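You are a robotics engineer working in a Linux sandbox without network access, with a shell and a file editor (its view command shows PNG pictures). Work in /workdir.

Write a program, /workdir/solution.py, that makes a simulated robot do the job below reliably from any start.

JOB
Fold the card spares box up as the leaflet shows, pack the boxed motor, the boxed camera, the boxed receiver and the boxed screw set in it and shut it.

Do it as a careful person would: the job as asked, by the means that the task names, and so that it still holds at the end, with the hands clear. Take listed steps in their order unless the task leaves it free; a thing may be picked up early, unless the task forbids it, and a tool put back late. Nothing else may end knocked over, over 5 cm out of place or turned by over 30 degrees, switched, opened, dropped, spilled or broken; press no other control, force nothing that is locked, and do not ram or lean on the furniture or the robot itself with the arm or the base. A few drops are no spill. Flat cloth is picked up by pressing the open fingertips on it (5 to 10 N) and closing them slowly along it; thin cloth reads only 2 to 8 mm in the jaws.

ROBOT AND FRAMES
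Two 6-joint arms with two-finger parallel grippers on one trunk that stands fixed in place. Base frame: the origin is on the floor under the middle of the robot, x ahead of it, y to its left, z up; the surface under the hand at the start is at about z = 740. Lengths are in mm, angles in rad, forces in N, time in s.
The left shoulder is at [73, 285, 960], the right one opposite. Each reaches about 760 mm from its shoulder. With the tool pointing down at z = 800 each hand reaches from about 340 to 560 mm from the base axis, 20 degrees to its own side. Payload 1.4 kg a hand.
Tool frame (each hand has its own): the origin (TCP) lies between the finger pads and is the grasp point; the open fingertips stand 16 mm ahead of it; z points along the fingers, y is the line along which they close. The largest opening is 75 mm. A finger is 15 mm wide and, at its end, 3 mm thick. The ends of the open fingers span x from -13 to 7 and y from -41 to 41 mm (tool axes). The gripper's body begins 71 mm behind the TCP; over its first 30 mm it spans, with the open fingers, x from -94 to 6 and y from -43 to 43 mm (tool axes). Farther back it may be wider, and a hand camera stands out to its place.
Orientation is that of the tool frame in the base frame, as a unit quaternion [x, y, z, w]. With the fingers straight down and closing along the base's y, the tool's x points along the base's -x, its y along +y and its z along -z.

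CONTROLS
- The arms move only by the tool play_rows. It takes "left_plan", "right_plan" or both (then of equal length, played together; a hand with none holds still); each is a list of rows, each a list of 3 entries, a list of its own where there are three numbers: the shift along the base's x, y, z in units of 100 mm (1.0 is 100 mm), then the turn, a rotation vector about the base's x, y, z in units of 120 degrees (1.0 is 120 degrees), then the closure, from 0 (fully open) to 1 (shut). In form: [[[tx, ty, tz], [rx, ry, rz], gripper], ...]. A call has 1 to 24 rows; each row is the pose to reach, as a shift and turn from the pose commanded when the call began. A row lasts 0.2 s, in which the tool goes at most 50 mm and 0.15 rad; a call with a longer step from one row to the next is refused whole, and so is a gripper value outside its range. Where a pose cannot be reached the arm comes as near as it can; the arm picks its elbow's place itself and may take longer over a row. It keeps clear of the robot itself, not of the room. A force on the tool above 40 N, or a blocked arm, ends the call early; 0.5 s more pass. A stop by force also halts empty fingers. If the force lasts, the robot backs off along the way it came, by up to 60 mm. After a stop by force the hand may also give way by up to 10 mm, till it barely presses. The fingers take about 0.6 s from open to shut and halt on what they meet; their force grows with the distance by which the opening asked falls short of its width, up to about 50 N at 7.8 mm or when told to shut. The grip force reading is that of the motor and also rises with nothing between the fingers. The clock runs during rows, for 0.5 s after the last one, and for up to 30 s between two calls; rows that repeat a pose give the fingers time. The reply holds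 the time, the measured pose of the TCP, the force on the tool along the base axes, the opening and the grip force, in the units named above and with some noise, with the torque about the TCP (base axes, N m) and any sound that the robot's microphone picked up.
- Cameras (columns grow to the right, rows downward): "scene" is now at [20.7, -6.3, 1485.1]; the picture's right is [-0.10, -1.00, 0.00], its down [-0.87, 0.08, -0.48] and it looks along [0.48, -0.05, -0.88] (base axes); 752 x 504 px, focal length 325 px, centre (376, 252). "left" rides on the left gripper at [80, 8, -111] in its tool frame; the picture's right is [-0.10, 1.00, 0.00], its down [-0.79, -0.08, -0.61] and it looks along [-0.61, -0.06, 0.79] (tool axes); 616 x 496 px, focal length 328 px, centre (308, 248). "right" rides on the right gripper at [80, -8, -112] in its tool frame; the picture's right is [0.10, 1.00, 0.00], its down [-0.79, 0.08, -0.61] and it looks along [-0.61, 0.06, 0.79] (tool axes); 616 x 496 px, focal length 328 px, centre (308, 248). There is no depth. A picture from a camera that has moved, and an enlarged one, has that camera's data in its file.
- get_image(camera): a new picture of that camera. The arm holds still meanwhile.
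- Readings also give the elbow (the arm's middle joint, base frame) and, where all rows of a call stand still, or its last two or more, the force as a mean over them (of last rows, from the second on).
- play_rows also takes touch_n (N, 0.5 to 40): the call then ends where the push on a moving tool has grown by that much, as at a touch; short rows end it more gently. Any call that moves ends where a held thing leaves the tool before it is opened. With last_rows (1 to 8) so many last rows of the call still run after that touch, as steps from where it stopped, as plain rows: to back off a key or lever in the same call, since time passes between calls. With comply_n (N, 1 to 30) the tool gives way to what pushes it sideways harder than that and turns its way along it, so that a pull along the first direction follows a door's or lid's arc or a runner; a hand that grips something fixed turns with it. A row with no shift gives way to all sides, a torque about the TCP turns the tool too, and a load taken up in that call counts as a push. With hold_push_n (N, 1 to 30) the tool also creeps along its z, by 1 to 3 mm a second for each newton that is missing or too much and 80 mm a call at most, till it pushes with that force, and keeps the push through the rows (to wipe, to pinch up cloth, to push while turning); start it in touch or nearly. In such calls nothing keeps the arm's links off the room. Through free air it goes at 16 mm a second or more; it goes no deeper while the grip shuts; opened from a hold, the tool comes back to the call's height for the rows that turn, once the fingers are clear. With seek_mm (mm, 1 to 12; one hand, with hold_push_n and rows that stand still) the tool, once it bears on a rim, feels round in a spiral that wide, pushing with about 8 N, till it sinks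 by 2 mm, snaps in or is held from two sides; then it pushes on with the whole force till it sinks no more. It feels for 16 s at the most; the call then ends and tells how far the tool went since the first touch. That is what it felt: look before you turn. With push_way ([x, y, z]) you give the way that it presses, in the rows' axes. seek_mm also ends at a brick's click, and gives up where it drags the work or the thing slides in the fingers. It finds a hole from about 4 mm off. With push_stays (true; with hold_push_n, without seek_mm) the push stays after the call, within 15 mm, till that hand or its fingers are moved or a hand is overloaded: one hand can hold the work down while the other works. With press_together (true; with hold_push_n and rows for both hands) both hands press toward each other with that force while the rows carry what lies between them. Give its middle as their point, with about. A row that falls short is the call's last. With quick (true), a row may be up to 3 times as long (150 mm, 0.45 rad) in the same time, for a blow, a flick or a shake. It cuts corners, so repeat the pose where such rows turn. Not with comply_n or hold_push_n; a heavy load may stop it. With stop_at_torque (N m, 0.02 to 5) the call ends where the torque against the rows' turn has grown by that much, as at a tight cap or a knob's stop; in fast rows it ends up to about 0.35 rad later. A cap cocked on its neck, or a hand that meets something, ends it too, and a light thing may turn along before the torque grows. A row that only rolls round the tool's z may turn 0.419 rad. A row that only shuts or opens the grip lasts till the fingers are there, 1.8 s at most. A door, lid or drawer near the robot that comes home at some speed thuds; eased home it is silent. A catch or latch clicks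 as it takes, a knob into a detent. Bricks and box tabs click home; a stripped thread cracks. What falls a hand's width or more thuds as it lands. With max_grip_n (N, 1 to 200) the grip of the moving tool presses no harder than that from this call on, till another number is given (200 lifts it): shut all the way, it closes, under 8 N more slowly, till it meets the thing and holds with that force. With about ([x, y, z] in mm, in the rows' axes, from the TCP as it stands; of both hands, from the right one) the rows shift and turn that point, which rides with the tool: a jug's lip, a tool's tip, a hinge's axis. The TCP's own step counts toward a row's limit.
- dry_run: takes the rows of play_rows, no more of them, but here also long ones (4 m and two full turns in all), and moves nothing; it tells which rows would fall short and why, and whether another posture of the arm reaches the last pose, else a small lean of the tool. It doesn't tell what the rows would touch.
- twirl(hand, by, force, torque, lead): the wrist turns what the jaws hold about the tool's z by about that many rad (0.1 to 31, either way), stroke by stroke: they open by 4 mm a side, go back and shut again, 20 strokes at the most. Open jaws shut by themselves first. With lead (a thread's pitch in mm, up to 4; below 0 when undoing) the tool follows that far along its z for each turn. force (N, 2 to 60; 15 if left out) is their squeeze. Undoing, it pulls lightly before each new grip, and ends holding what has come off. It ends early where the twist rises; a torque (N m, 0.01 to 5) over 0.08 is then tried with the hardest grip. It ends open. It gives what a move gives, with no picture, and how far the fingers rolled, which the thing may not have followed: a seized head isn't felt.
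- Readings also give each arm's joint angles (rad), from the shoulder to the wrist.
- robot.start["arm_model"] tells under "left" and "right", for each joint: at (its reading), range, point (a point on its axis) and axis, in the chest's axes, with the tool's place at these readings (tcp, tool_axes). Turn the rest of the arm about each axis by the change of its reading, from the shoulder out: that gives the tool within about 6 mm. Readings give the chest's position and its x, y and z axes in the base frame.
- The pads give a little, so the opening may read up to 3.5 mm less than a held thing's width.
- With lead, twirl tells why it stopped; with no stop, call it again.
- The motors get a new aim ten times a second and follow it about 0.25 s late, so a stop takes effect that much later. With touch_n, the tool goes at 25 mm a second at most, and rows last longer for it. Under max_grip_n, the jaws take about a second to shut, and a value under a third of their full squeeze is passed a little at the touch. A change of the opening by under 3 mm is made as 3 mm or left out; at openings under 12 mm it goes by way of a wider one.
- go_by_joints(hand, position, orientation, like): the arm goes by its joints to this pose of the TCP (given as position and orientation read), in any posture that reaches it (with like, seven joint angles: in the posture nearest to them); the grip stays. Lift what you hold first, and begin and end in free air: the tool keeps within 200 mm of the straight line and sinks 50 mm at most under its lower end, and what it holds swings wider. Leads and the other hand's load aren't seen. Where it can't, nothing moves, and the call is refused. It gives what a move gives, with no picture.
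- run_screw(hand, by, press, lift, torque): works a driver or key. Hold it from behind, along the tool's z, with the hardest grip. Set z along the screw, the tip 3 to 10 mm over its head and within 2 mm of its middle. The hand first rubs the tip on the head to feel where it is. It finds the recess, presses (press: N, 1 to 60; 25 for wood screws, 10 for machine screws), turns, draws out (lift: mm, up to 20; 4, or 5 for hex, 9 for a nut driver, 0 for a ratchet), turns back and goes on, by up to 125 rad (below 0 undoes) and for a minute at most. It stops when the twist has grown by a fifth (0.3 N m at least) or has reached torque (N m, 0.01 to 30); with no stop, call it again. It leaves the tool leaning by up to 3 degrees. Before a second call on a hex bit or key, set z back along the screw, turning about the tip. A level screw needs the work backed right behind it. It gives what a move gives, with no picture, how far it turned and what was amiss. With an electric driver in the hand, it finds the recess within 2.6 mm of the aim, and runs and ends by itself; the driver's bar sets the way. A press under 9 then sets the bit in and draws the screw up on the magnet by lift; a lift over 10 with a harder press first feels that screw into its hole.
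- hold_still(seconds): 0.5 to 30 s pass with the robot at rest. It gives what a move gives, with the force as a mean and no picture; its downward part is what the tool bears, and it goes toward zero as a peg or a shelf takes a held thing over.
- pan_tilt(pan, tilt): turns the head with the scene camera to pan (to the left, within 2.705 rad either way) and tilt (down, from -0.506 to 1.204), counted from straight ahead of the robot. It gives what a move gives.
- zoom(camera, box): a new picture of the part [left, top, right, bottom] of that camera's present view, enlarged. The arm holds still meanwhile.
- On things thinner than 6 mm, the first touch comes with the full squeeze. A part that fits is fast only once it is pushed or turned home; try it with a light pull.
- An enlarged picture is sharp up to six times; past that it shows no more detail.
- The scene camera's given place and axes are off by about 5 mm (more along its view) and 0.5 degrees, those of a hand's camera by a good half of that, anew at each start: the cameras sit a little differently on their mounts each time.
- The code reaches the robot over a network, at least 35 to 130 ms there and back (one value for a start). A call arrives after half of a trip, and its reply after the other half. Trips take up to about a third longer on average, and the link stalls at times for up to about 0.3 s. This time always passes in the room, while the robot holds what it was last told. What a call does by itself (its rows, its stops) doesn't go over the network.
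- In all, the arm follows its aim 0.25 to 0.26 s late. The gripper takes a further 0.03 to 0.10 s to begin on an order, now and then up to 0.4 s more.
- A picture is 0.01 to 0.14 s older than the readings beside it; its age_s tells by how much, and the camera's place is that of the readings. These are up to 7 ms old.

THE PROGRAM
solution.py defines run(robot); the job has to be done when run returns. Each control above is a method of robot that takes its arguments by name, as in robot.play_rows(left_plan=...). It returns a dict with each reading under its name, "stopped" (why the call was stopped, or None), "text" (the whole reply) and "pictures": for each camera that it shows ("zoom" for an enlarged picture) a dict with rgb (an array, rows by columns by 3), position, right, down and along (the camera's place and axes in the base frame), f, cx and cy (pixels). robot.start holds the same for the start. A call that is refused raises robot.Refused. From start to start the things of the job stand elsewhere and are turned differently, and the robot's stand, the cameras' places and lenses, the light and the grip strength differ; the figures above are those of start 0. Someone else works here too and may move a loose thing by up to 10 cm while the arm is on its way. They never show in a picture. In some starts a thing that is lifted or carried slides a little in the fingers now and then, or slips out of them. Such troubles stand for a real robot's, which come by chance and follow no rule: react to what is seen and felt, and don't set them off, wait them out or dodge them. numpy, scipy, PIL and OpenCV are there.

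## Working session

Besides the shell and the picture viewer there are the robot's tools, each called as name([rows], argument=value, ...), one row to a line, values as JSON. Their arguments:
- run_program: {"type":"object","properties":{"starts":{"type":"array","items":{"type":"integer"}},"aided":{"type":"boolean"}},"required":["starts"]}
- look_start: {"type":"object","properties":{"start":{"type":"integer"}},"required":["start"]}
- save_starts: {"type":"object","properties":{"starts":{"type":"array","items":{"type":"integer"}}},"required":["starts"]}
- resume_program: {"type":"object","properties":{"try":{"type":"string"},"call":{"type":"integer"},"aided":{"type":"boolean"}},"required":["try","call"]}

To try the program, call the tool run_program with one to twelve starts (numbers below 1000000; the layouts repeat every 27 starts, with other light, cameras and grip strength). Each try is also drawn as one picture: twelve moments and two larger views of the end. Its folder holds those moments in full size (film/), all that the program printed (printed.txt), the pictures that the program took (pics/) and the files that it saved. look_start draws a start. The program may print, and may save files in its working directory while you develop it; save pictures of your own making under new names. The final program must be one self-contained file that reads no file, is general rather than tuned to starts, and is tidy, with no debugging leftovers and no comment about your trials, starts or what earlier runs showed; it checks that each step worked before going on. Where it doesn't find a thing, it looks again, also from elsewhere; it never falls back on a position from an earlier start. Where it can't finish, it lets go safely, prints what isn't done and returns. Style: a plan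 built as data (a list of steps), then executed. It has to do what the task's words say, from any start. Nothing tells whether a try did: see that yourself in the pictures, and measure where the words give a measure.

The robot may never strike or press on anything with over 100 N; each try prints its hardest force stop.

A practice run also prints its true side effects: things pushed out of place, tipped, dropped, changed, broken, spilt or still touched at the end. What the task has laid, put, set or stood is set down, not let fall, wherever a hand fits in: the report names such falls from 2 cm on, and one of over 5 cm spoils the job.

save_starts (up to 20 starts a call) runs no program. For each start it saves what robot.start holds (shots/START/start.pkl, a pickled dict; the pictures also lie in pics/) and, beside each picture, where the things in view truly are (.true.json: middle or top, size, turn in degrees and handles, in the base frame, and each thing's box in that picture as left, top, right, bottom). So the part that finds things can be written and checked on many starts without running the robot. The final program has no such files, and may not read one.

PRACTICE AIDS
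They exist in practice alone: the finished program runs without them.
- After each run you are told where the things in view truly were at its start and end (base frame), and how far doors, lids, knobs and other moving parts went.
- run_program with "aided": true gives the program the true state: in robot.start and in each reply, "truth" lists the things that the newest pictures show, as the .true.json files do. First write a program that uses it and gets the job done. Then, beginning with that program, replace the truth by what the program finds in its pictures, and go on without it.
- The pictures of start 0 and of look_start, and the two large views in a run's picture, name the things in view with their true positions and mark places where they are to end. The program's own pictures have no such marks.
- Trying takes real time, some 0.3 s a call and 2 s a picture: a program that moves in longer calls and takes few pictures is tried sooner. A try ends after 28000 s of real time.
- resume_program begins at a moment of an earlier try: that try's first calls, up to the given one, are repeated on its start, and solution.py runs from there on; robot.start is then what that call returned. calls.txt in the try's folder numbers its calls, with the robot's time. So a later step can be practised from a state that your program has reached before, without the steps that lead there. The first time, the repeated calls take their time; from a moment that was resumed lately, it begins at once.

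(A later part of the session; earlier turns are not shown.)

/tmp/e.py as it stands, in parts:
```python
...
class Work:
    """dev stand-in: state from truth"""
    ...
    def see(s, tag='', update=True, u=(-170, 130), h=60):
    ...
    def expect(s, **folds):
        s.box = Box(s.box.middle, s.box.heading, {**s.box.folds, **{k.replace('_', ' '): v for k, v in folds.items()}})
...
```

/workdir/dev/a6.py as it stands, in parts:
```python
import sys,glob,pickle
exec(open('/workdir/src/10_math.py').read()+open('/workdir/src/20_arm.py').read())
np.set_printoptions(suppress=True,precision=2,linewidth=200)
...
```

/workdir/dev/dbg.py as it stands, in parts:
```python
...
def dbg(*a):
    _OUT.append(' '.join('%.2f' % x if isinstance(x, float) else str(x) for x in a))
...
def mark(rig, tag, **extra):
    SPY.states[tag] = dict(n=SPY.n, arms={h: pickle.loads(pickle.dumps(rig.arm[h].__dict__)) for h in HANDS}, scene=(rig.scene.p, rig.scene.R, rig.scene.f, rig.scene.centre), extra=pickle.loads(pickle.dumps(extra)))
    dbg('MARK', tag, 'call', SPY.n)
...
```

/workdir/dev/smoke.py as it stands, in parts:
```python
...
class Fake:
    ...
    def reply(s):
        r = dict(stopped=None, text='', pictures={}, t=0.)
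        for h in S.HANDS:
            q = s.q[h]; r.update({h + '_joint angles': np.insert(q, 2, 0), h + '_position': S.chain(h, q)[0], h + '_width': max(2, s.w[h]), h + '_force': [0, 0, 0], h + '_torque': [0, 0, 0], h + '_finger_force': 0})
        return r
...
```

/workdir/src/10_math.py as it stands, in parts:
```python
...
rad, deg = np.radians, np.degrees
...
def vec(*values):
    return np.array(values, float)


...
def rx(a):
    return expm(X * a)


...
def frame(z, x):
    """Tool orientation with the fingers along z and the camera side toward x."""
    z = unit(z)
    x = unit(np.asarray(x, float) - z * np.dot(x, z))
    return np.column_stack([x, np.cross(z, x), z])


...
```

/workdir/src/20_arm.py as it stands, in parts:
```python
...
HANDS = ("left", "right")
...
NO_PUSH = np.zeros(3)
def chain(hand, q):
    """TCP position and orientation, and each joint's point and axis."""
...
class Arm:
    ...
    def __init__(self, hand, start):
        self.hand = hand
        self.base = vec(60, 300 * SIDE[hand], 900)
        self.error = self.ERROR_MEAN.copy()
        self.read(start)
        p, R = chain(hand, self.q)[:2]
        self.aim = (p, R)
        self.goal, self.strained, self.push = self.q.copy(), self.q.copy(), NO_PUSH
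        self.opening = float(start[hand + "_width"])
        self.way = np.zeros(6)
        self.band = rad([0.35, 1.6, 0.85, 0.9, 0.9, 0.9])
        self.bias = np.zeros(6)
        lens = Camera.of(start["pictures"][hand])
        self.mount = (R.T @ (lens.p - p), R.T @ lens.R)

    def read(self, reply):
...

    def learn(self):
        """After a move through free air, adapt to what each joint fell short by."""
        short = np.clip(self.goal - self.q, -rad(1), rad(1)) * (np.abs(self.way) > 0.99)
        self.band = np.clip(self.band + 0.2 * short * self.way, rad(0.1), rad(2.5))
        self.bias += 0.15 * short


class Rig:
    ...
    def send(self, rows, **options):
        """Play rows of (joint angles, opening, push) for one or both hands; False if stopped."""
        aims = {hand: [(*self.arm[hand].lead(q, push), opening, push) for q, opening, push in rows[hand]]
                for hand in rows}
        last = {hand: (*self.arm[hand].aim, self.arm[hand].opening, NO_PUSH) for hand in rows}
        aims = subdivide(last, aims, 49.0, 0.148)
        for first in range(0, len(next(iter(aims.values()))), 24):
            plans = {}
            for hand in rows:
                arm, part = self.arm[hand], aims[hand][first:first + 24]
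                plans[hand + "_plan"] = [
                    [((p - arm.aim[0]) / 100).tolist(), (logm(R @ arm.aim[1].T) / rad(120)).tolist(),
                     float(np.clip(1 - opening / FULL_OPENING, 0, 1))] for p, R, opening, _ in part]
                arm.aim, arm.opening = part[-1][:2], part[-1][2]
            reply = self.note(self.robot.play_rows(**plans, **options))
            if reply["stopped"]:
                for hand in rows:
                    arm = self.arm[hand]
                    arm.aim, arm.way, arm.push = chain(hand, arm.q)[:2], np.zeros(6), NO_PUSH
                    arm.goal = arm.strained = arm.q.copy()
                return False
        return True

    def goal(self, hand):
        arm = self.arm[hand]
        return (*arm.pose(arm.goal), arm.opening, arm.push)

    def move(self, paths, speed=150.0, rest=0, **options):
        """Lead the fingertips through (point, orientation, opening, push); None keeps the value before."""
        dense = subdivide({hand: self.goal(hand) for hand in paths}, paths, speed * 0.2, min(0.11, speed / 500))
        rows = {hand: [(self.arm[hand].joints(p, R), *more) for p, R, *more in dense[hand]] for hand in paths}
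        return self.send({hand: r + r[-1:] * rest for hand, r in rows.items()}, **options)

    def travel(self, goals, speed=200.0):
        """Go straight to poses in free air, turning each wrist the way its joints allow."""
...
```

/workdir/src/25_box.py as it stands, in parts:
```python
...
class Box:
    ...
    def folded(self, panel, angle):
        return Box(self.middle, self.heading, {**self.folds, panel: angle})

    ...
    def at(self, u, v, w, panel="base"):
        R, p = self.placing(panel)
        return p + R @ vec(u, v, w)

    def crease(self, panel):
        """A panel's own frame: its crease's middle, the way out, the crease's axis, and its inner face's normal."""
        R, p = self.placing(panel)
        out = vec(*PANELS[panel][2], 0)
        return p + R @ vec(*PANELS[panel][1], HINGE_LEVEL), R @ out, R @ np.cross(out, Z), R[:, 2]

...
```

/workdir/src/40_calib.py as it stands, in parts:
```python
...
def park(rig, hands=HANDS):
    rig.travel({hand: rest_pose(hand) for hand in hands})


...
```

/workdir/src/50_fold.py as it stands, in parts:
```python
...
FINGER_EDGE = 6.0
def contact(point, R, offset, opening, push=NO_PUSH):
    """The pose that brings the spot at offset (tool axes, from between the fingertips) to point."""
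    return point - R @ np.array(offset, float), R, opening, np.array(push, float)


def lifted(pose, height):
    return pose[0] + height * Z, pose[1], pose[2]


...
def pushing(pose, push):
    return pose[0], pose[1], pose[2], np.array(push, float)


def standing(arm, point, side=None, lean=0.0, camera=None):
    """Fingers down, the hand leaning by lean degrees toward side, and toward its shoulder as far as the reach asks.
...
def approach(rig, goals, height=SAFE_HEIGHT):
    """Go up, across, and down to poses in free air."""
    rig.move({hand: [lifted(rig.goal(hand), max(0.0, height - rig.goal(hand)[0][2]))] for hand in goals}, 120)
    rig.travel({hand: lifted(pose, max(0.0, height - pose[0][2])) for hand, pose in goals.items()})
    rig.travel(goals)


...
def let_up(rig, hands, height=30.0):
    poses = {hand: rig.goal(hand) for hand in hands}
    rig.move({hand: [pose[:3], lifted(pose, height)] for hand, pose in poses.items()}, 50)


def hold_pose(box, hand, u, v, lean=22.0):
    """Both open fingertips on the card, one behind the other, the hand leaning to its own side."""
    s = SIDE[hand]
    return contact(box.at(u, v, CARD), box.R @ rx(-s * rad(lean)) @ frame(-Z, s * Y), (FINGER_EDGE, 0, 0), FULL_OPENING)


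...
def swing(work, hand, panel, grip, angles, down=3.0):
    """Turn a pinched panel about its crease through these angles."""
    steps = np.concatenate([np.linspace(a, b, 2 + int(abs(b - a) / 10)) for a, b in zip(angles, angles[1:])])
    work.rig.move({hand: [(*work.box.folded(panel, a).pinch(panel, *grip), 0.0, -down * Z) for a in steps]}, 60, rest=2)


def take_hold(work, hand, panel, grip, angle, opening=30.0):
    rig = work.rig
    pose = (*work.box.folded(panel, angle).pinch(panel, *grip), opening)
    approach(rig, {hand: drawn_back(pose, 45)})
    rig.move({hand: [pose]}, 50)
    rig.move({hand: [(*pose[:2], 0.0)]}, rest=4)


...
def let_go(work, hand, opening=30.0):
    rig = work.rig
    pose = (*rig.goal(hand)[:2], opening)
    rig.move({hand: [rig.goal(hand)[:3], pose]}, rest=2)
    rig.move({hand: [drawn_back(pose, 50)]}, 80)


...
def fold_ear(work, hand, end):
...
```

```bash
cd /workdir; cat src/50_fold.py; cat dev/x.py dev/dbg.py dev/go dev/b.sh dev/off.py dev/e4.py
```

```text
# ---------------------------------------------------------------- basic moves

SAFE_HEIGHT = TABLE + 120
FINGER_EDGE = 6.0


def contact(point, R, offset, opening, push=NO_PUSH):
    """The pose that brings the spot at offset (tool axes, from between the fingertips) to point."""
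    return point - R @ np.array(offset, float), R, opening, np.array(push, float)


def lifted(pose, height):
    return pose[0] + height * Z, pose[1], pose[2]


def drawn_back(pose, distance):
    return pose[0] - distance * pose[1][:, 2], pose[1], pose[2]


def pushing(pose, push):
    return pose[0], pose[1], pose[2], np.array(push, float)


def standing(arm, point, side=None, lean=0.0, camera=None):
    """Fingers down, the hand leaning by lean degrees toward side, and toward its shoulder as far as the reach asks.

    The camera faces the shoulder, or as nearly the given way as the wrist allows.
    """
    home = (arm.base - point) * vec(1, 1, 0)
    slope = np.tan(rad(lean)) * unit(home if side is None else side)
    slope = slope + unit(home) * max(0.0, np.tan(rad(np.clip((norm(home) - 400) / 5.5, 0, 45))) - slope @ unit(home))
    turn = 0.0 if camera is None else np.arctan2(np.cross(home, camera)[2], home @ camera)
    return frame(-Z - slope, rz(np.clip(turn, -rad(98), rad(98))) @ home)


def approach(rig, goals, height=SAFE_HEIGHT):
    """Go up, across, and down to poses in free air."""
    rig.move({hand: [lifted(rig.goal(hand), max(0.0, height - rig.goal(hand)[0][2]))] for hand in goals}, 120)
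    rig.travel({hand: lifted(pose, max(0.0, height - pose[0][2])) for hand, pose in goals.items()})
    rig.travel(goals)


def press_down(rig, poses, force):
    approach(rig, {hand: lifted(pose, 20) for hand, pose in poses.items()})
    rig.move({hand: [pose, pushing(pose, -force * Z)] for hand, pose in poses.items()}, 30)


def let_up(rig, hands, height=30.0):
    poses = {hand: rig.goal(hand) for hand in hands}
    rig.move({hand: [pose[:3], lifted(pose, height)] for hand, pose in poses.items()}, 50)


def hold_pose(box, hand, u, v, lean=22.0):
    """Both open fingertips on the card, one behind the other, the hand leaning to its own side."""
    s = SIDE[hand]
    return contact(box.at(u, v, CARD), box.R @ rx(-s * rad(lean)) @ frame(-Z, s * Y), (FINGER_EDGE, 0, 0), FULL_OPENING)


# ---------------------------------------------------------------- folding

def slide_blank(work, middle, heading):
    rig, box = work.rig, work.box

    def poses(t):
        there = box.moved(box.middle + t * (middle - box.middle), box.heading + t * (heading - box.heading))
        points = {hand: there.at(40, 112 * SIDE[hand], CARD) for hand in HANDS}
        return {hand: contact(p, standing(rig.arm[hand], p, lean=12), (FINGER_EDGE, 0, 0), 3.0) for hand, p in points.items()}

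    press_down(rig, poses(0), 8)
    rig.move({hand: [pushing(poses(t)[hand], 3.5 * unit(poses(t + 0.01)[hand][0] - poses(t)[hand][0]) - 8 * Z)
                     for t in np.linspace(0, 1, 8)] for hand in HANDS}, 50)
    let_up(rig, HANDS)
    park(rig)
    work.box = box.moved(middle, heading)


def prise_sides(work):
    """Get the left fingers under the left side, then bend both sides far enough that they stay off the table."""
    rig, box = work.rig, work.box
    first, second = (FINGER_EDGE, -39, 0), (FINGER_EDGE, 39, 0)

    def fingers(point, offset, lean, yaw=0, roll=0, push=(0, 0, 0)):
        R = box.R @ rz(rad(yaw)) @ ry(rad(roll)) @ rx(-rad(lean)) @ frame(-Z, -Y)
        return contact(box.at(*point), R, offset, FULL_OPENING, box.R @ vec(*push))

    press_down(rig, {"right": hold_pose(box, "right", 35, -115, 25)}, 24)
    approach(rig, {"left": fingers((60, 150, 15), first, -10, -8)})
    push = (0, -6, 0)
    rig.move({"left": [
        fingers((60, 149, 0), first, -10, -8),
        fingers((60, 149, 0), first, -10, -8, 0, (0, 0, -2)),
        fingers((60, 142, 0), first, -10, -8, 0, (0, -2, -2)),
        fingers((60, 142, 0), first, -10, -8, 0, (0, -6, -2)),
        fingers((60, 142, 21), first, -10, -8, 0, push),
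        fingers((60, 142, 21), first, -10, -8, -12, push),
        fingers((60, 142, 21), first, -10, 0, -12, push),
        fingers((-18, 142, 5), second, -10, 5, -12, push),
        fingers((-18, 141, 22), (FINGER_EDGE, 39, -17), 0, 5, 0, (0, -4, 0)),
        fingers((-18, 141, 22), (FINGER_EDGE, 39, -17), 35, 0, 0, (0, -3, 0))]}, 20)

    def arc(angle, force):
        a = rad(angle)
        point = (60, -96.5 + 238.6 * np.cos(a), 238.6 * np.sin(a))
        return fingers(point, (FINGER_EDGE, -39, -min(30, 2 * angle + 8)), np.interp(angle, (30, 68), (35, 15)),
                       -0.25 * (angle - 6), 0, (0, -force * np.sin(a) - 0.5, force * np.cos(a)))

    rig.move({"left": [arc(a, min(1.4, a / 15)) for a in (6, 12, 20, 30, 40, 50, 60, 68)]}, 80, rest=2)
    rig.move({"left": [arc(a, max(0, a - 35) / 25) for a in (60, 50, 42, 30, 18)]}, 80)
    rig.move({"left": [drawn_back(rig.goal("left"), 60)]})

    def raised(tilt, slope, radius, opening):
        a, b = rad(tilt), rad(slope)
        tip = box.at(20, -96.5 + 193 * np.cos(a) + radius * np.cos(b), HINGE_LEVEL + 193 * np.sin(a) + radius * np.sin(b))
        return tip, box.folded("left side", slope).pinch("left side", 0, 0, -28, -1)[1], opening

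    rig.travel({"left": raised(15, 32, 75, 60.0)})
    rig.move({"left": [raised(15, 32, 20, 60.0)]}, 60)
    rig.move({"left": [raised(15, 32, 20, 0.0)]}, rest=4)
    let_up(rig, ["right"], 60)
    park(rig, ["right"])
    rig.move({"left": [raised(tilt, slope, 20, 0.0) for tilt, slope in ((15, 38), (8, 45), (0, 55))]}, 60)
    work.see("laid", False)


def swing(work, hand, panel, grip, angles, down=3.0):
    """Turn a pinched panel about its crease through these angles."""
    steps = np.concatenate([np.linspace(a, b, 2 + int(abs(b - a) / 10)) for a, b in zip(angles, angles[1:])])
    work.rig.move({hand: [(*work.box.folded(panel, a).pinch(panel, *grip), 0.0, -down * Z) for a in steps]}, 60, rest=2)


def take_hold(work, hand, panel, grip, angle, opening=30.0):
    rig = work.rig
    pose = (*work.box.folded(panel, angle).pinch(panel, *grip), opening)
    approach(rig, {hand: drawn_back(pose, 45)})
    rig.move({hand: [pose]}, 50)
    rig.move({hand: [(*pose[:2], 0.0)]}, rest=4)


def scoop(work, hand, panel, grip, width, slope=40.0):
    """Pinch a panel that stands only a little off the table: the lower finger goes under, then the upper one shuts."""
    rig, box = work.rig, work.box
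    along, _, skew, side = grip
    edge = box.pinch(panel, along, width, skew, side)[0] - 2.5 * Z
    _, out, _, normal = box.folded(panel, slope).crease(panel)
    R = box.folded(panel, slope).pinch(panel, *grip)[1]
    depth = min(width - grip[1], (edge[2] - TABLE - 3) / out[2])
    lower, away = edge - depth * out, unit(out * vec(1, 1, 0))

    def jaws(back, opening):
        return lower + back * away + opening / 2 * normal, R, opening

    approach(rig, {hand: jaws(depth + 14, 34.0)})
    rig.move({hand: [jaws(0, 34.0), jaws(0, 11.0)]}, 25, rest=3)
    grip = (along, width - depth, skew, side)
    rig.move({hand: [(*box.folded(panel, slope).pinch(panel, *grip), 0.0)]}, 20, rest=3)
    return grip


def let_go(work, hand, opening=30.0):
    rig = work.rig
    pose = (*rig.goal(hand)[:2], opening)
    rig.move({hand: [rig.goal(hand)[:3], pose]}, rest=2)
    rig.move({hand: [drawn_back(pose, 50)]}, 80)


def crease_hard(work, hand, panel, grip, start, end=147):
    """Card springs back by nearly half, so bend it far over, twice."""
    for angles in ((start, end), (end, 100, end)):
        swing(work, hand, panel, grip, angles)
        work.rig.robot.hold_still(seconds=10)
    swing(work, hand, panel, grip, (end, 85), 1.0)
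    let_go(work, hand, 36.0)
    work.box = work.box.folded(panel, 83)


def leading_spot(R, normal, depth, opening=0.0):
    """The spot of the fingers, up to depth from their tips, that meets a face first which they push along normal."""
    corners = np.array([(x, y * (opening / 2 + 3 + 0.12 * z), -z) for z in (0, depth) for x in (6, -6 - 0.93 * z)
                        for y in (-1, 1)], float)
    lead = corners @ R.T @ normal
    weight = np.exp((lead - lead.max()) / 2.5)
    spot = weight @ corners / weight.sum()
    return spot + R.T @ normal * (lead.max() - spot @ R.T @ normal)


def fold_ear(work, hand, end):
    rig, box, s = work.rig, work.box, SIDE[hand]
    panel, ahead = "%s %s ear" % (hand, end), 1.0 if end == "back" else -1.0
    spot = box.at(-35 * ahead, -50 * s, CARD)
    holder = standing(rig.arm[OTHER[hand]], spot, box.R @ (-s * Y), 20)
    press_down(rig, {OTHER[hand]: contact(spot, holder, (0, 0, 0), 0.0)}, 18)
    facing = 1.0 if panel == "left front ear" else -1.0

    def pose(angle, force, gap=0.0):
        middle, out, axis, normal = box.folded(panel, angle).crease(panel)
        camera = facing * box.folded(panel, min(angle, 100)).crease(panel)[1]
        R = standing(rig.arm[hand], middle + 40 * out, box.R @ vec(-0.5 if facing > 0 else 0.15, s, 0), 25, camera)
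        height = np.interp(angle, (0, 60, 110), (9, 15, 27))
        spot = leading_spot(R, normal, 45 - height)
        tip = middle + np.interp(angle, (60, 110), (44, 38)) * out - (CARD / 2 + gap) * normal - R @ spot
        return tip + axis * (TABLE + height - tip[2]) / axis[2], R, 0.0, force * normal

    start = min(box.folds[panel], 60)
    approach(rig, {hand: pose(start, 0, 10)[:3]})
    rig.move({hand: [pose(a, 0.8 + a / 150) for a in np.linspace(start, 50, 5)]}, 40)
    work.see("half", False)
    rig.move({hand: [pose(a, 0.8 + a / 150) for a in np.linspace(50, 145, 9)]}, 60, rest=3)
    work.see(panel, False)
    rig.move({hand: [pose(a, f, gap) for a, f, gap in ((120, 1.5, 0), (95, 0.5, 0), (70, 0, 6))]}, 80)
    let_up(rig, HANDS, 60)
    work.box = work.box.folded(panel, 72)
SMOKE = False
class Work:
    """dev stand-in: state from truth"""
    def __init__(s, rig, st):
        s.rig = rig; s.box = Box(st['middle'], st['angle'], st.get('folds')); s.off = st.get('off'); s.hands = HANDS
        if s.off is None: s.off = st['middle'] - vec(364, 94)
    def mark(s, tag): mark(s.rig, tag, middle=s.box.middle, angle=s.box.heading, folds=s.box.folds, off=s.off)
    def loc(s, h):
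        p, R = s.rig.arm[h].pose(); b = s.box; z = b.R.T @ R[:, 2]
        return '%s %s l%.0f,%.0f o%.0f F%s' % (h[0].upper(), b.R.T @ (p - b.at(0, 0, 0)), deg(np.arctan2(-z[0], -z[2])), deg(np.arctan2(-z[1], -z[2])), s.rig.arm[h].width, np.round(b.R.T @ s.rig.arm[h].force).astype(int))
    def see(s, tag='', update=True, u=(-170, 130), h=60):
        c = s.rig.overview([s.box.at(a, v, w) for a in u for v in (-125, 125) for w in (0, h)])
        T = SPY.T
        if SMOKE: return c
        if update and T.get('card spares box', {}).get('n') == SPY.n:
            b = T['card spares box']; folds = dict(s.box.folds)
            for k, t in T.items():
                if 'now' in t and t['n'] == SPY.n: folds[k.replace('lid wing', 'wing').replace('tuck flap', 'tuck').replace('lid tuck', 'tuck')] = t['now']
            s.box = Box(vec(*b['centre'][:2]) + s.off, rad(b['yaw'] + 90), folds)
        dbg(); SPY.show(tag); _OUT[-1] += ' | ' + ' '.join(s.loc(h) for h in s.hands if s.rig.arm[h].pose()[0][2] < 960)
        return c
    def expect(s, **folds):
        s.box = Box(s.box.middle, s.box.heading, {**s.box.folds, **{k.replace('_', ' '): v for k, v in folds.items()}})
# ---- dev only
import pickle, base64, zlib, time, traceback
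np.set_printoptions(suppress=True, precision=1, linewidth=200)
_OUT = []
def dbg(*a):
    _OUT.append(' '.join('%.2f' % x if isinstance(x, float) else str(x) for x in a))
class Spy:
    """wraps robot: logs calls, keeps truth"""
    def __init__(s, robot, n0=0):
        s._r = robot; s.start = robot.start; s.Refused = robot.Refused; s.n = n0; s.log = []; s.T = {}; s.cams = []; s.states = {}
        s._truth(robot.start)
    def _truth(s, r):
        t = r.get('truth') or []
        for a in (t['things'] if isinstance(t, dict) else t): s.T[a['name'].replace('card spares box ', '')] = dict(a, n=s.n)
    def __getattr__(s, name):
        f = getattr(s._r, name)
        def call(**kw):
            r = f(**kw); s.n += 1; s._truth(r)
            extra = [l for l in r['text'].split('\n') if l and not l.startswith(('t:', 'left_', 'right_', 'chest', 'head', 'left joints', 'right joints'))]
            if extra and name not in ('get_image', 'zoom'): dbg('  #', s.n, ' | '.join(extra)[:260])
            s.log.append(dict({k: v for k, v in r.items() if k not in ('pictures', 'text')}, n=s.n, name=name))
            return r
        return call
    def show(s, tag=''):
        b = s.T.get('card spares box')
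        if not b: return
        ab = {'inner wall': 'in', 'wall top': 'top', 'front wall': 'F', 'back wall': 'B', 'left side': 'L', 'right side': 'R', 'lid': 'lid'}
        dbg(s.n, tag, '| box', '%d,%d,%d %d %d' % (*b['centre'], b['yaw'], b['tilt']), '' if b['n'] == s.n else '(old)', ' '.join('%s=%.0f' % (ab.get(k) or ''.join(w[0] for w in k.split()), t['now']) for k, t in sorted(s.T.items()) if 'now' in t and t['n'] == s.n and abs(t['now']) > .5))
def _wrap(name):
    f = getattr(Rig, name)
    def g(self, *a, **k):
        c = f(self, *a, **k)
        SPY.cams.append(dict(n=SPY.n, p=c.p, R=c.R, f=c.f, centre=c.centre, T=dict(SPY.T), kind=a[0] if name == 'look' else 'scene', q={h: self.arm[h].q for h in HANDS}, width={h: self.arm[h].width for h in HANDS}, error={h: self.arm[h].error for h in HANDS}, goal={h: self.arm[h].goal for h in HANDS}, force={h: self.arm[h].force for h in HANDS}))
        return c
    setattr(Rig, name, g)
_wrap('look'); _wrap('overview')
def mark(rig, tag, **extra):
    SPY.states[tag] = dict(n=SPY.n, arms={h: pickle.loads(pickle.dumps(rig.arm[h].__dict__)) for h in HANDS}, scene=(rig.scene.p, rig.scene.R, rig.scene.f, rig.scene.centre), extra=pickle.loads(pickle.dumps(extra)))
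    dbg('MARK', tag, 'call', SPY.n)
def begin(robot):
    global SPY
    if STATE is None:
        SPY = Spy(robot); return Rig(SPY), None
    st = pickle.loads(zlib.decompress(base64.b64decode(STATE)))
    SPY = Spy(robot, st['n']); rig = Rig.__new__(Rig); rig.robot = SPY; rig.heard = []; rig.arm = {}
    for h in HANDS:
        rig.arm[h] = Arm.__new__(Arm); rig.arm[h].__dict__.update(dict(dict(strained=st['arms'][h]['goal'], push=NO_PUSH), **st['arms'][h]))
    rig.scene = Camera(np.zeros((504, 752, 3), np.uint8), *st['scene'])
    return rig, st['extra']
def run(robot):
    rig, st = begin(robot)
    try: experiment(rig, st)
    except Exception: dbg(traceback.format_exc()); print('EXC')
    pickle.dump(dict(log=SPY.log, cams=SPY.cams, states=SPY.states), open('log.pkl', 'wb'))
    open('out.txt', 'w').write('\n'.join(l for l in _OUT if l) + '\n')
#!/bin/bash
# go EXP [RUN TAG]: build with Ex helper and smoke test
cd /workdir; cat dev/x.py $1 > /tmp/e.py; dev/b.sh /tmp/e.py $2 $3 && python3 dev/smoke.py
#!/bin/bash
# b.sh EXP.py [RUN TAG]
cd /workdir
{ cat src/*.py dev/dbg.py
if [ -n "$2" ]; then python3 -c "
import pickle,zlib,base64,glob,sys
r=sorted(glob.glob('runs/$2*'))[-1]
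s=pickle.load(open(r+'/log.pkl','rb'))['states']['$3']
print('STATE = %r'%base64.b64encode(zlib.compress(pickle.dumps(s))).decode()); print('resume',r[5:],s['n'],file=sys.stderr)"
else echo "STATE = None"; fi
cat $1; } > solution.py
python3 -c "import solution"
"""offline helpers"""
import glob, numpy as np
np.set_printoptions(suppress=True, precision=1, linewidth=200)
src=''.join(open(f).read() for f in sorted(glob.glob('/workdir/src/*.py')))
def dbg(*a): pass
exec(src)
def sl(h,tip,R):
    q=inverse(h,tip-R@TCP_TO_TIP,R); m=np.minimum(q-JOINT_LOW,JOINT_HIGH-q); return deg(m.min()), int(m.argmin())
def experiment(rig, st):
    w = Work(rig, st); w.expect(right_side=86, right_back_ear=-12)
    for hand in HANDS:
        for end in ('front', 'back'):
            fold_ear(w, hand, end); park(rig); w.see('ear')
    w.mark('ears')
```

```bash
cd /workdir; cat dev/smoke.py dev/m.py dev/o; cat dev/e3.py; ls runs; ls runs/029_start1 | head -30
```

```text
"""kinematic smoke test of solution.py: exceptions, joint limits, hand-hand / plate clearances"""
import sys, os, pickle, json, numpy as np
sys.path.insert(0, '/workdir'); os.chdir('/tmp')
import solution as S
def spheres(h, q, o):
    p, R, pts, _ = S.chain(h, q); L = []
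    for z in (0, 15, 30, 45, 60, 72, 85):
        for x in np.linspace(max(-94, -6 - .93 * z), 6, 2 + z // 15):
            for k in (-1, 1): L.append((x, k * min(45, o / 2 + 3 + .12 * z + .0016 * z * z), -z, 0))
    L += [(x, y, z, 0) for x in (-94, -68, -42, -16, 10) for y in (-45, -22, 0, 22, 45) for z in (-87, -110)]
    L += [(-44, 0, z, 29) for z in (-125, -150)] + [(80, 8 * S.SIDE[h], -127, 17), (20, 0, -135, 6), (50, 0, -131, 6)]
    L = np.array(L, float); W = np.c_[p + (L[:, :3] + [0, 0, 16]) @ R.T, L[:, 3]]
    return np.r_[W, [[*pts[4], 42], [*pts[3], 45]] + [[*(pts[3] + t * (pts[2] - pts[3])), 38] for t in (.25, .5, .75, 1)]]
class Fake:
    class Refused(Exception): pass
    def __init__(s):
        s.start = pickle.load(open('/workdir/shots/1/start.pkl', 'rb')); s.n = 0; s.rows = 0; s.warn = {}
        st = pickle.loads(S.zlib.decompress(S.base64.b64decode(S.STATE))) if S.STATE else None
        s.aim = {h: st['arms'][h]['aim'] if st else S.Arm(h, s.start).aim for h in S.HANDS}; s.w = {h: 0. for h in S.HANDS}; s.n = st['n'] if st else 0
        s.q = {h: S.inverse(h, *s.aim[h]) for h in S.HANDS}; s.goals = {h: [] for h in S.HANDS}
    def reply(s):
        r = dict(stopped=None, text='', pictures={}, t=0.)
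        for h in S.HANDS:
            q = s.q[h]; r.update({h + '_joint angles': np.insert(q, 2, 0), h + '_position': S.chain(h, q)[0], h + '_width': max(2, s.w[h]), h + '_force': [0, 0, 0], h + '_torque': [0, 0, 0], h + '_finger_force': 0})
        return r
    def note(s, key, value, info=''):
        f = sys._getframe(); names = []
        while f:
            if f.f_code.co_filename.endswith('solution.py') and f.f_code.co_name not in ('call', 'send', 'move', 'travel', 'run'): names.append(f.f_code.co_name)
            f = f.f_back
        key = (key, '<'.join(names[:3]))
        if key not in s.warn or value < s.warn[key][0]: s.warn[key] = (value, s.n, info)
    def send(s, rows):
        for i in range(len(next(iter(rows.values())))):
            for h in rows:
                q = s.q[h] = rows[h][i][0]; s.w[h] = rows[h][i][1]; m = np.minimum(q - S.JOINT_LOW, S.JOINT_HIGH - q)
                if m.min() < .06: s.note('limit %s j%d' % (h, m.argmin()), S.deg(m.min()), np.round(S.chain(h, q)[0]))
            B = {h: spheres(h, s.q[h], s.w[h]) for h in S.HANDS}; a, b = B['left'], B['right']
            d = (np.linalg.norm(a[:, None, :3] - b[None, :, :3], axis=2) - a[:, None, 3] - b[None, :, 3]).min()
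            if d < 30: s.note('hands', d)
            for h in rows:
                c = B[h]; d = (np.hypot(np.maximum(c[:, 0] - 147, 0), np.maximum(c[:, 2] - 893, 0)) - c[:, 3]).min()
                if d < 20: s.note('plate ' + h, d)
                d = (c[30:, 2] - c[30:, 3]).min() - 740
                if d < 10: s.note('table ' + h, d)
    def play_rows(s, **k): s.n += 1; s.rows += max(len(k.get(h + '_plan', [])) for h in S.HANDS); return s.reply()
    def hold_still(s, **k): s.n += 1; return s.reply()
    def get_image(s, camera): s.n += 1; return dict(text='', pictures={camera: s.start['pictures'][camera]})
    def zoom(s, camera, box): s.n += 1; return dict(text='', pictures={'zoom': s.start['pictures'][camera]})
f = Fake(); send = S.Rig.send
def spy(rig, rows, **o): f.send(rows); return send(rig, rows, **o)
S.Rig.send = spy; S.SMOKE = [float(a) for a in sys.argv[1:]] or True
S.run(f)
for (k, where), (v, n, info) in f.warn.items(): print('%s %.0f call %d %s %s' % (k, v, n, where, info))
t = open('/tmp/out.txt').read()
print('\n'.join([l[:150] for l in t[t.index('Traceback'):].split('\n') if l.strip() and l.strip()[0] not in '~^'][-9:]) if 'Traceback' in t else 'smoke ok', f.n, 'calls', f.rows, 'rows')
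#!/usr/bin/env python3
"""montage: m.py RUN cols width names..."""
import sys, glob
from PIL import Image, ImageDraw
run=sorted(glob.glob('/workdir/runs/%s*'%('' if sys.argv[1]=='last' else sys.argv[1])),key=lambda p:int(p.split('/')[-1].split('_')[0]))[-1]
cols=int(sys.argv[2]); w=int(sys.argv[3]); fs=[]
for n in sys.argv[4:] or ['*']:
    if n.startswith('f'): fs+=sorted(glob.glob(run+'/film/%s*.png'%n[1:]))
    elif '-' in n and n[0].isdigit():
        a,b=map(int,n.split('-')); fs+=[f for f in sorted(glob.glob(run+'/pics/*.png')) if a<=int(f.split('/')[-1].split('_')[0])<=b]
    elif n.isdigit(): fs+=sorted(glob.glob(run+'/pics/%03d_*.png'%int(n)))
    elif n.startswith('/'): fs+=sorted(glob.glob(run+n))
    else: fs+=[f for f in sorted(glob.glob(run+'/pics/*%s*.png'%n)) if '/000_' not in f]
ims=[Image.open(f).convert('RGB') for f in fs]
h=int(w*min(i.height/i.width for i in ims))
W=Image.new('RGB',(w*cols,h*((len(ims)+cols-1)//cols)))
for k,(f,i) in enumerate(zip(fs,ims)):
    s=min(w/i.width,h/i.height); i=i.resize((int(i.width*s),int(i.height*s)),Image.LANCZOS)
    d=ImageDraw.Draw(i); t=f.split('/')[-1][:-4]; d.rectangle([0,0,6*len(t)+4,12],fill='black'); d.text((2,0),t,fill='yellow')
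    W.paste(i,((k%cols)*w,(k//cols)*h))
W.save('/workdir/pics/m.png'); print(run,len(ims),W.size)
#!/bin/bash
cd /workdir/runs; n=${1:-$(ls | sort -n | tail -1 | cut -d_ -f1)}; for d in $n*; do echo "== $d"; cat $d/out.txt; done
def experiment(rig, st):
    park(rig)
    middle, angle = find_blank(rig)
    dbg('blank', middle, float(deg(angle))); SPY.show()
    for h in HANDS: calibrate(rig, h, middle, angle)
    mark(rig, 'cal', middle=middle, angle=angle)
    rng = np.random.default_rng(1)
    for h in HANDS:
        a = rig.arm[h]
        for i in range(4):
            p = vec(*middle, 800) + vec(rng.uniform(-80, 0), SIDE[h] * rng.uniform(40, 140), 0); R = rx(-SIDE[h] * .4) @ DOWN
            rig.travel({h: (p, R, 0.)}); e = [a.pose()[0] - p]
            for k in range(4): rig.settle([h], .5, 1); e.append(a.pose()[0] - p)
            dbg(h, *e)
        park(rig, [h])
003_start0
004_start0
005_start1
005_start14
005_start25
006_start1
007_start1
008_start1
009_start1
010_start1
011_start1
012_start1
013_start1
014_start1
015_start1
016_start1
017_start1
018_start1
019_start1
020_start1
021_start1
022_start1
023_start1
024_start1
025_start1
026_start1
027_start1
028_start1
029_start1
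calls.txt
film
film.png
log.pkl
out.txt
pics
printed.txt
solution.py
```

```bash
cd /workdir
dev/o 029; ls runs/029_start1/pics; dev/m.py 029 4 480 zoom
```

```text
== 029_start1
107 half | box 380,117,741 -100 0  B=2 lfe=52 L=85 lid=-1 rbe=-12 rfe=-12 R=86 | L [-105.    66.9   13.7] l-12,22 o0 F[0 2 2] R [ 32.4 -51.8   1.9] l-2,-23 o0 F[ 0 -1 23]
109 left front ear | box 381,117,741 -100 0  B=2 lfe=83 L=91 lid=-1 rbe=-12 rfe=-12 R=86 | L [-88.   45.1  20.1] l-3,22 o0 F[-9 -3  6] R [ 32.8 -51.7   1.8] l-2,-23 o0 F[ 2 -1 23]
113 ear | box 385,114,742 -100 0  B=3 lbe=-10 lfe=44 L=84 rfe=-12 | 
122 half | box 385,114,741 -100 0  B=1 lbe=49 L=91 lid=-1 rfe=-12 R=86 | L [108.8  65.1   8.8] l-7,25 o0 F[ 5 -1 -1] R [-37.8 -51.8   2.5] l0,-20 o0 F[ 0  0 22]
124 left back ear | box 385,114,741 -100 0  B=1 lbe=151 lfe=44 L=77 rbe=-12 rfe=-12 R=86 | L [40.8 70.  22.3] l3,24 o0 F[ 4 -1  0] R [-37.7 -51.8   2.6] l0,-20 o0 F[ 1  0 22]
128 ear | box 385,114,741 -100 0  B=1 lbe=80 lfe=44 L=77 rfe=-12 | 
  # 137 right hand out of reach, approached as far as the arm can: row 6 (row 6: the arm would meet the robot's body; short by 5.0 mm and 0.0 rad)
138 half | box 385,114,741 -100 0  B=2 lbe=59 lfe=44 L=79 lid=-1 rfe=10 R=86 | L [35.3 47.5  3.8] l-0,20 o0 F[-2  1 22] R [-108.4  -92.1   15.1] l4,-27 o0 F[ 1 -1 -1]
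140 right front ear | box 385,114,741 -99 0  B=2 lbe=60 lfe=44 L=79 lid=-1 rfe=128 R=74 | L [35.6 47.3  3.7] l-0,21 o0 F[-2  0 24] R [-72.5 -90.8  31.2] l6,-25 o0 F[-2  3 -1]
144 ear | box 386,113,741 -99 0  B=2 lbe=62 lfe=44 L=79 rfe=66 | 
153 half | box 385,113,741 -99 0  B=2 lbe=63 lfe=44 L=79 rbe=19 rlw=1 R=92 | L [-39.1  49.8   3.7] l1,20 o0 F[ 0  1 24] R [110.2 -87.   32.3] l-7,-32 o0 F[ 4  2 -1]
155 right back ear | box 384,113,741 -100 0  B=2 lbe=63 lfe=44 L=79 rbe=152 rfe=66 R=76 | L [-39.7  49.2   3.8] l1,20 o0 F[ 0  1 23] R [ 58.7 -86.7  45.4] l-2,-28 o0 F[ 5  3 -1]
159 ear | box 384,112,741 -100 0  B=2 lbe=63 lfe=44 L=79 rfe=66 | 
MARK ears call 159
128_zoom.json
128_zoom.png
138_zoom.json
138_zoom.png
141_zoom.json
141_zoom.png
145_zoom.json
145_zoom.png
155_zoom.json
155_zoom.png
158_zoom.json
158_zoom.png
162_zoom.json
162_zoom.png
173_zoom.json
173_zoom.png
176_zoom.json
176_zoom.png
180_zoom.json
180_zoom.png
190_zoom.json
190_zoom.png
192_zoom.json
192_zoom.png
197_zoom.json
197_zoom.png
/workdir/runs/029_start1 13 (1920, 1284)
```

View /workdir/pics/m.png

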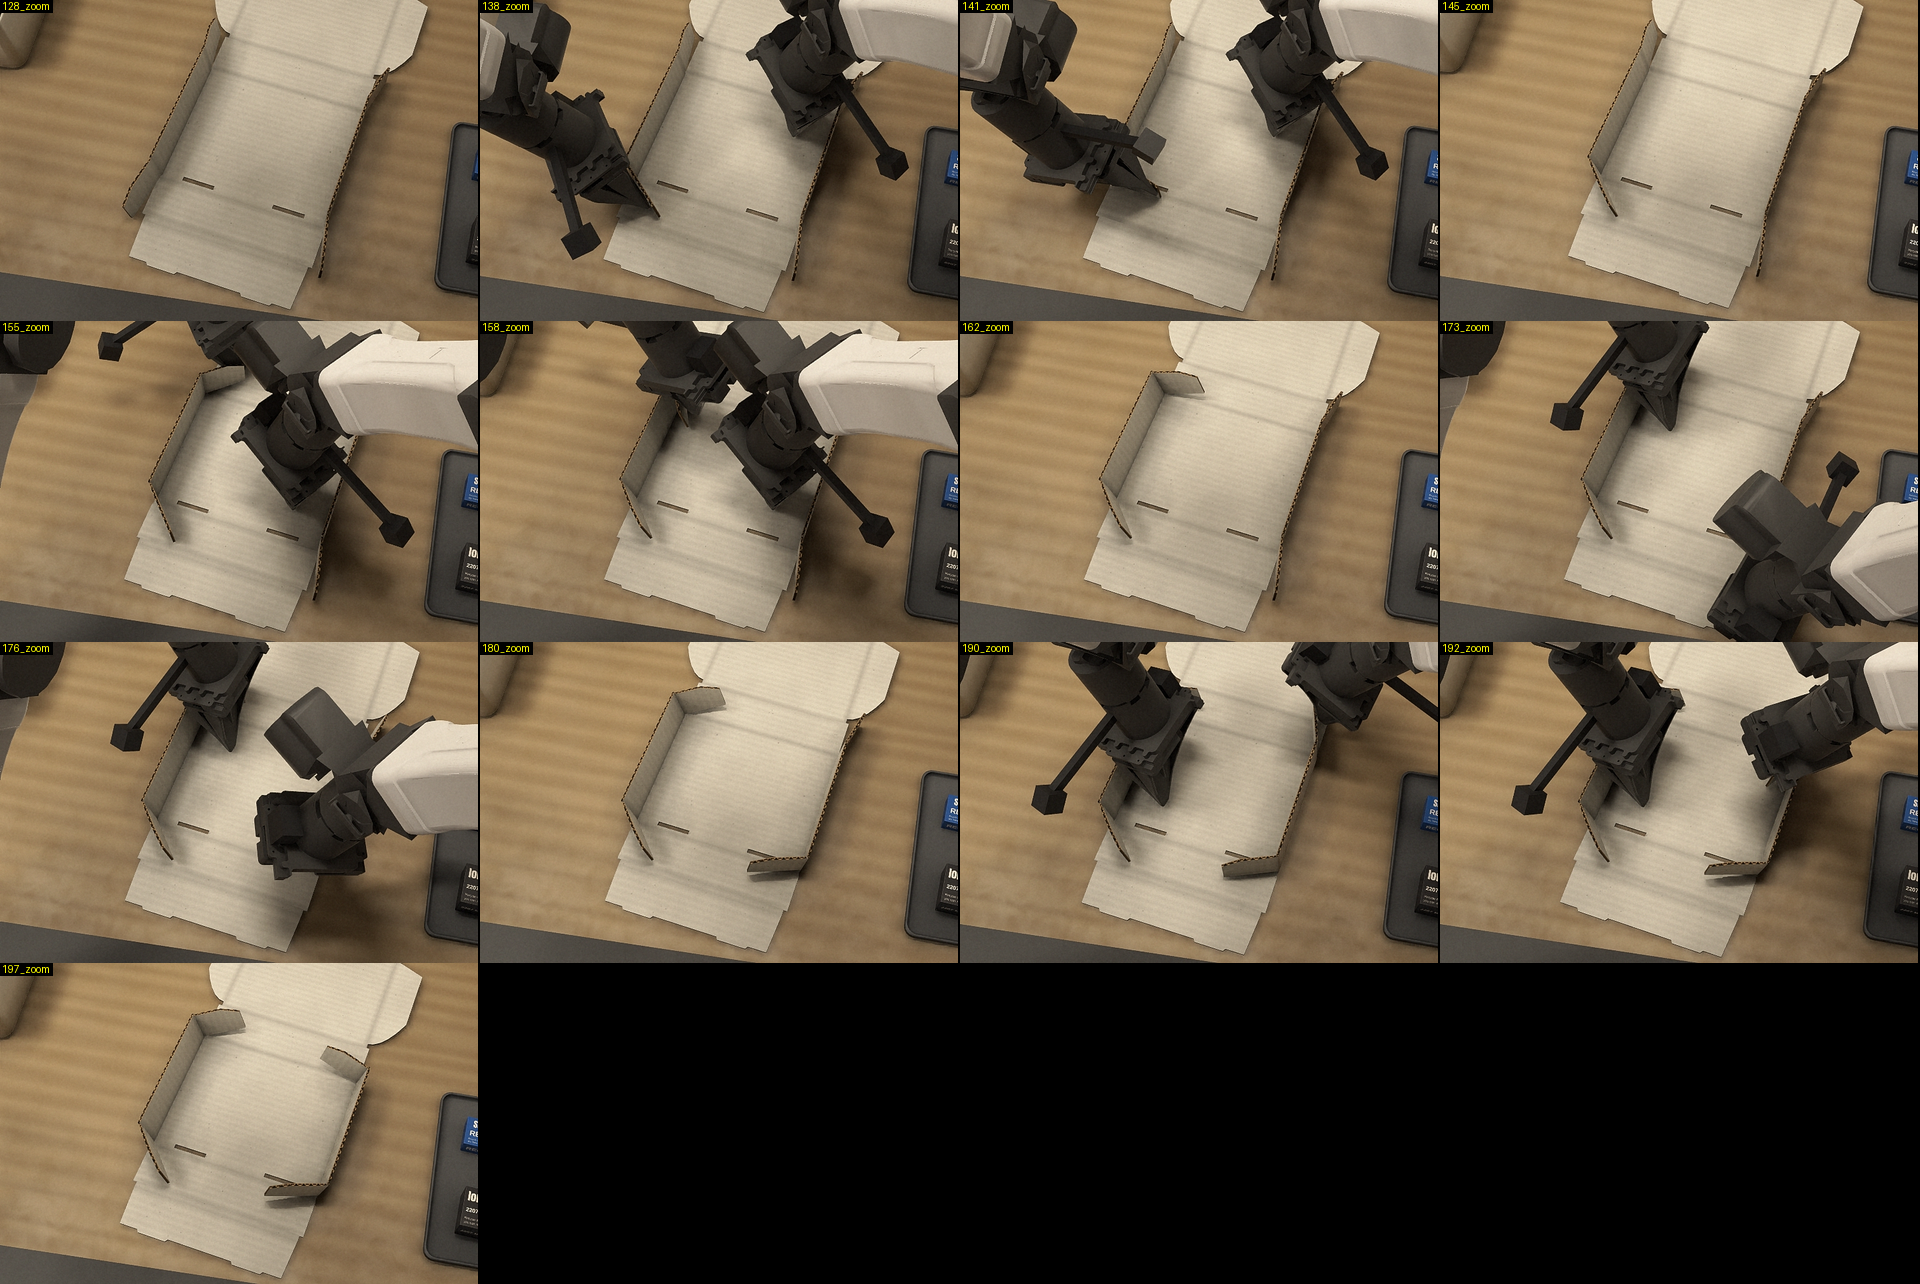

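View /workdir/start0/pics/000_scene.png

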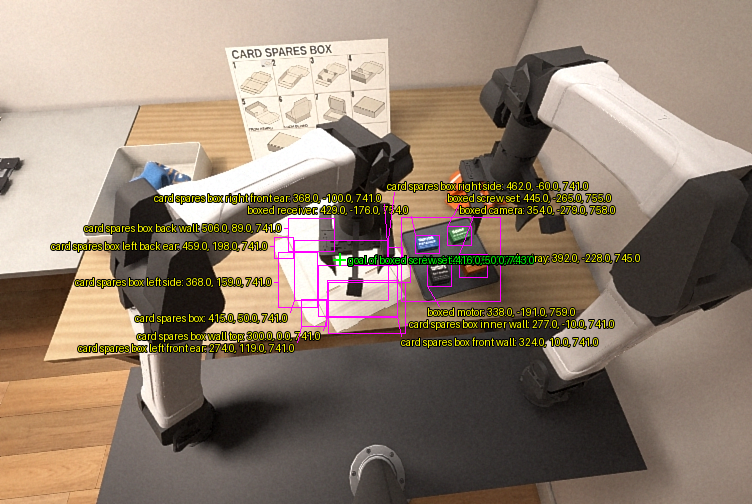

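```bash
cd /workdir; python3 - <<'E'
import re
p='src/20_arm.py'; s=open(p).read()
s=s.replace('''            if reply["stopped"]:
                for hand in rows:
                    arm = self.arm[hand]
                    arm.aim, arm.way, arm.push = chain(hand, arm.q)[:2], np.zeros(6), NO_PUSH
                    arm.goal = arm.strained = arm.q.copy()
                return False''','''            if reply["stopped"] or "out of reach" in reply["text"]:
                for hand in rows:
                    self.arm[hand].halt()
                return False''')
s=s.replace('''    def learn(self):
        """After a move through free air, adapt to what each joint fell short by."""
''','''    def halt(self):
        """A call has ended early, so the aim is known only roughly."""
        self.aim, self.way, self.push = chain(self.hand, self.q)[:2], np.zeros(6), NO_PUSH
        self.goal = self.strained = self.q.copy()
        self.astray = True

    def learn(self):
        """After a move through free air, adapt to what each joint fell short by."""
        if self.astray:
            (p, R), (wanted_p, wanted_R) = chain(self.hand, self.q)[:2], chain(self.hand, self.goal)[:2]
            self.aim = (self.aim[0] + p - wanted_p, R @ wanted_R.T @ self.aim[1])
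            self.goal, self.strained, self.astray = self.q.copy(), self.q.copy(), False
            return
''')
s=s.replace('''        self.way = np.zeros(6)
        self.band''','''        self.way, self.astray = np.zeros(6), False
        self.band''')
open(p,'w').write(s)
p='dev/dbg.py'; s=open(p).read()
s=s.replace("push=NO_PUSH), **st","push=NO_PUSH, astray=True), **st")
open(p,'w').write(s)
p='src/50_fold.py'; s=open(p).read()
s=s.replace('''        R = standing(rig.arm[hand], middle + 40 * out, box.R @ vec(-0.5 if facing > 0 else 0.15, s, 0), 25, camera)
        height = np.interp(angle, (0, 60, 110), (9, 15, 27))''','''        side = -box.folded(panel, min(angle, 120)).crease(panel)[3] * vec(1, 1, 0) if facing > 0 else box.R @ vec(0.15, s, 0)
        R = standing(rig.arm[hand], middle + 40 * out, side, 25, camera)
        height = np.interp(angle, (0, 50, 100), (9, 14, 28))''')
s=s.replace('''    work.see("half", False)
''','')
s+='''

def rolled(box, front, top, inner):
    return box.folded("front wall", front).folded("wall top", top).folded("inner wall", inner)


def raise_front(work):
    """Tip the box by its right side, put a finger under the front flap, and push the flap up and over."""
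    rig, box = work.rig, work.box
    grip, angle = (0, 26, 10, 1), box.folds["right side"]

    def pin(folds, spot, depth, lean, push):
        R = box.R @ rx(-rad(lean)) @ frame(-Z, -Y)
        point = rolled(box, *folds).at(*spot, 0, "inner wall")
        edge = (FINGER_EDGE * np.cos(rad(min(sum(folds), 90))), (3 + 0.12 * depth) * min(1, sum(folds) / 45), -depth)
        return contact(point, R, edge * vec(1, np.sign(R[:, 1] @ box.R[:, 0]), 1), 0.0, box.R @ vec(*push))

    take_hold(work, "right", "right side", grip, angle)
    swing(work, "right", "right side", grip, (angle, angle - 28), 1.0)
    under = pin((11, 4, 4), (-155, 92.5), 14, 38, (0, 0, 0))
    approach(rig, {"left": (under[0] + box.R @ vec(0, 35, 8), *under[1:])})
    rig.move({"left": [under]}, 40)
    work.see("under", False)
    swing(work, "right", "right side", grip, (angle - 28, angle - 8), 1.0)
    let_go(work, "right")
    work.see("rests", False)
    hold = hold_pose(box, "right", 10, -15)
    approach(rig, {"right": lifted(hold, 30)})
    rig.move({"right": [lifted(hold, 8), hold, pushing(hold, -22 * Z)],
              "left": [under, pushing(under, box.R @ vec(0, -2, 1)), pushing(under, box.R @ vec(0, -4, 2))]}, 30)
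    work.see("held", False)
    rig.move({"left": [pin((20, 8, 8), (-155, 92.5), 18, 38, (1.5, -4, 5)),
                       pin((35, 10, 10), (-158, 92.5), 24, 38, (3.5, -3, 4))]}, 40)
    work.see("35", False)
    rig.move({"left": [pin((50, 10, 10), (-162, 92.5), 26, 38, (5, -1.5, 2.5)),
                       pin((70, 10, 10), (-162, 72), 0, 35, (5.5, 0, 0))]}, 40)
    work.see("70", False)
    rig.move({"left": [pin((88, 15, 15), (-162, 70), 0, 30, (8, 0, -3)),
                       pin((90, 30, 30), (-162, 70), 0, 25, (7, 0, -9)),
                       pin((90, 45, 45), (-162, 70), 0, 20, (2, 0, -12))]}, 40, rest=3)
    work.see("over", False)
    rig.move({"left": [pin((75, 35, 35), (-162, 70), 0, 25, (3, 0, -5)), pin((45, 20, 20), (-162, 70), 0, 25, (0, 0, 0)),
                       pin((30, 20, 20), (-175, 80), 0, 25, (0, 0, 0))]}, 60)
    let_up(rig, HANDS, 60)
    work.box = rolled(box, 45, 20, 20)
'''
open(p,'w').write(s)
E
cat > dev/e4.py <<'E'
def experiment(rig, st):
    w = Work(rig, st); w.expect(right_side=75, right_back_ear=79)
    for h in HANDS: rig.travel({h: lifted(rig.goal(h), -30)})
    fold_ear(w, 'left', 'front'); park(rig); w.see('ear'); w.mark('ears')
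    raise_front(w); park(rig); w.see('front'); w.mark('front')
E
dev/go dev/e4.py 029 ears
```

```text
hands 29 call 199 raise_front<experiment 
smoke ok 205 calls 310 rowsresume 029_start1 159
```

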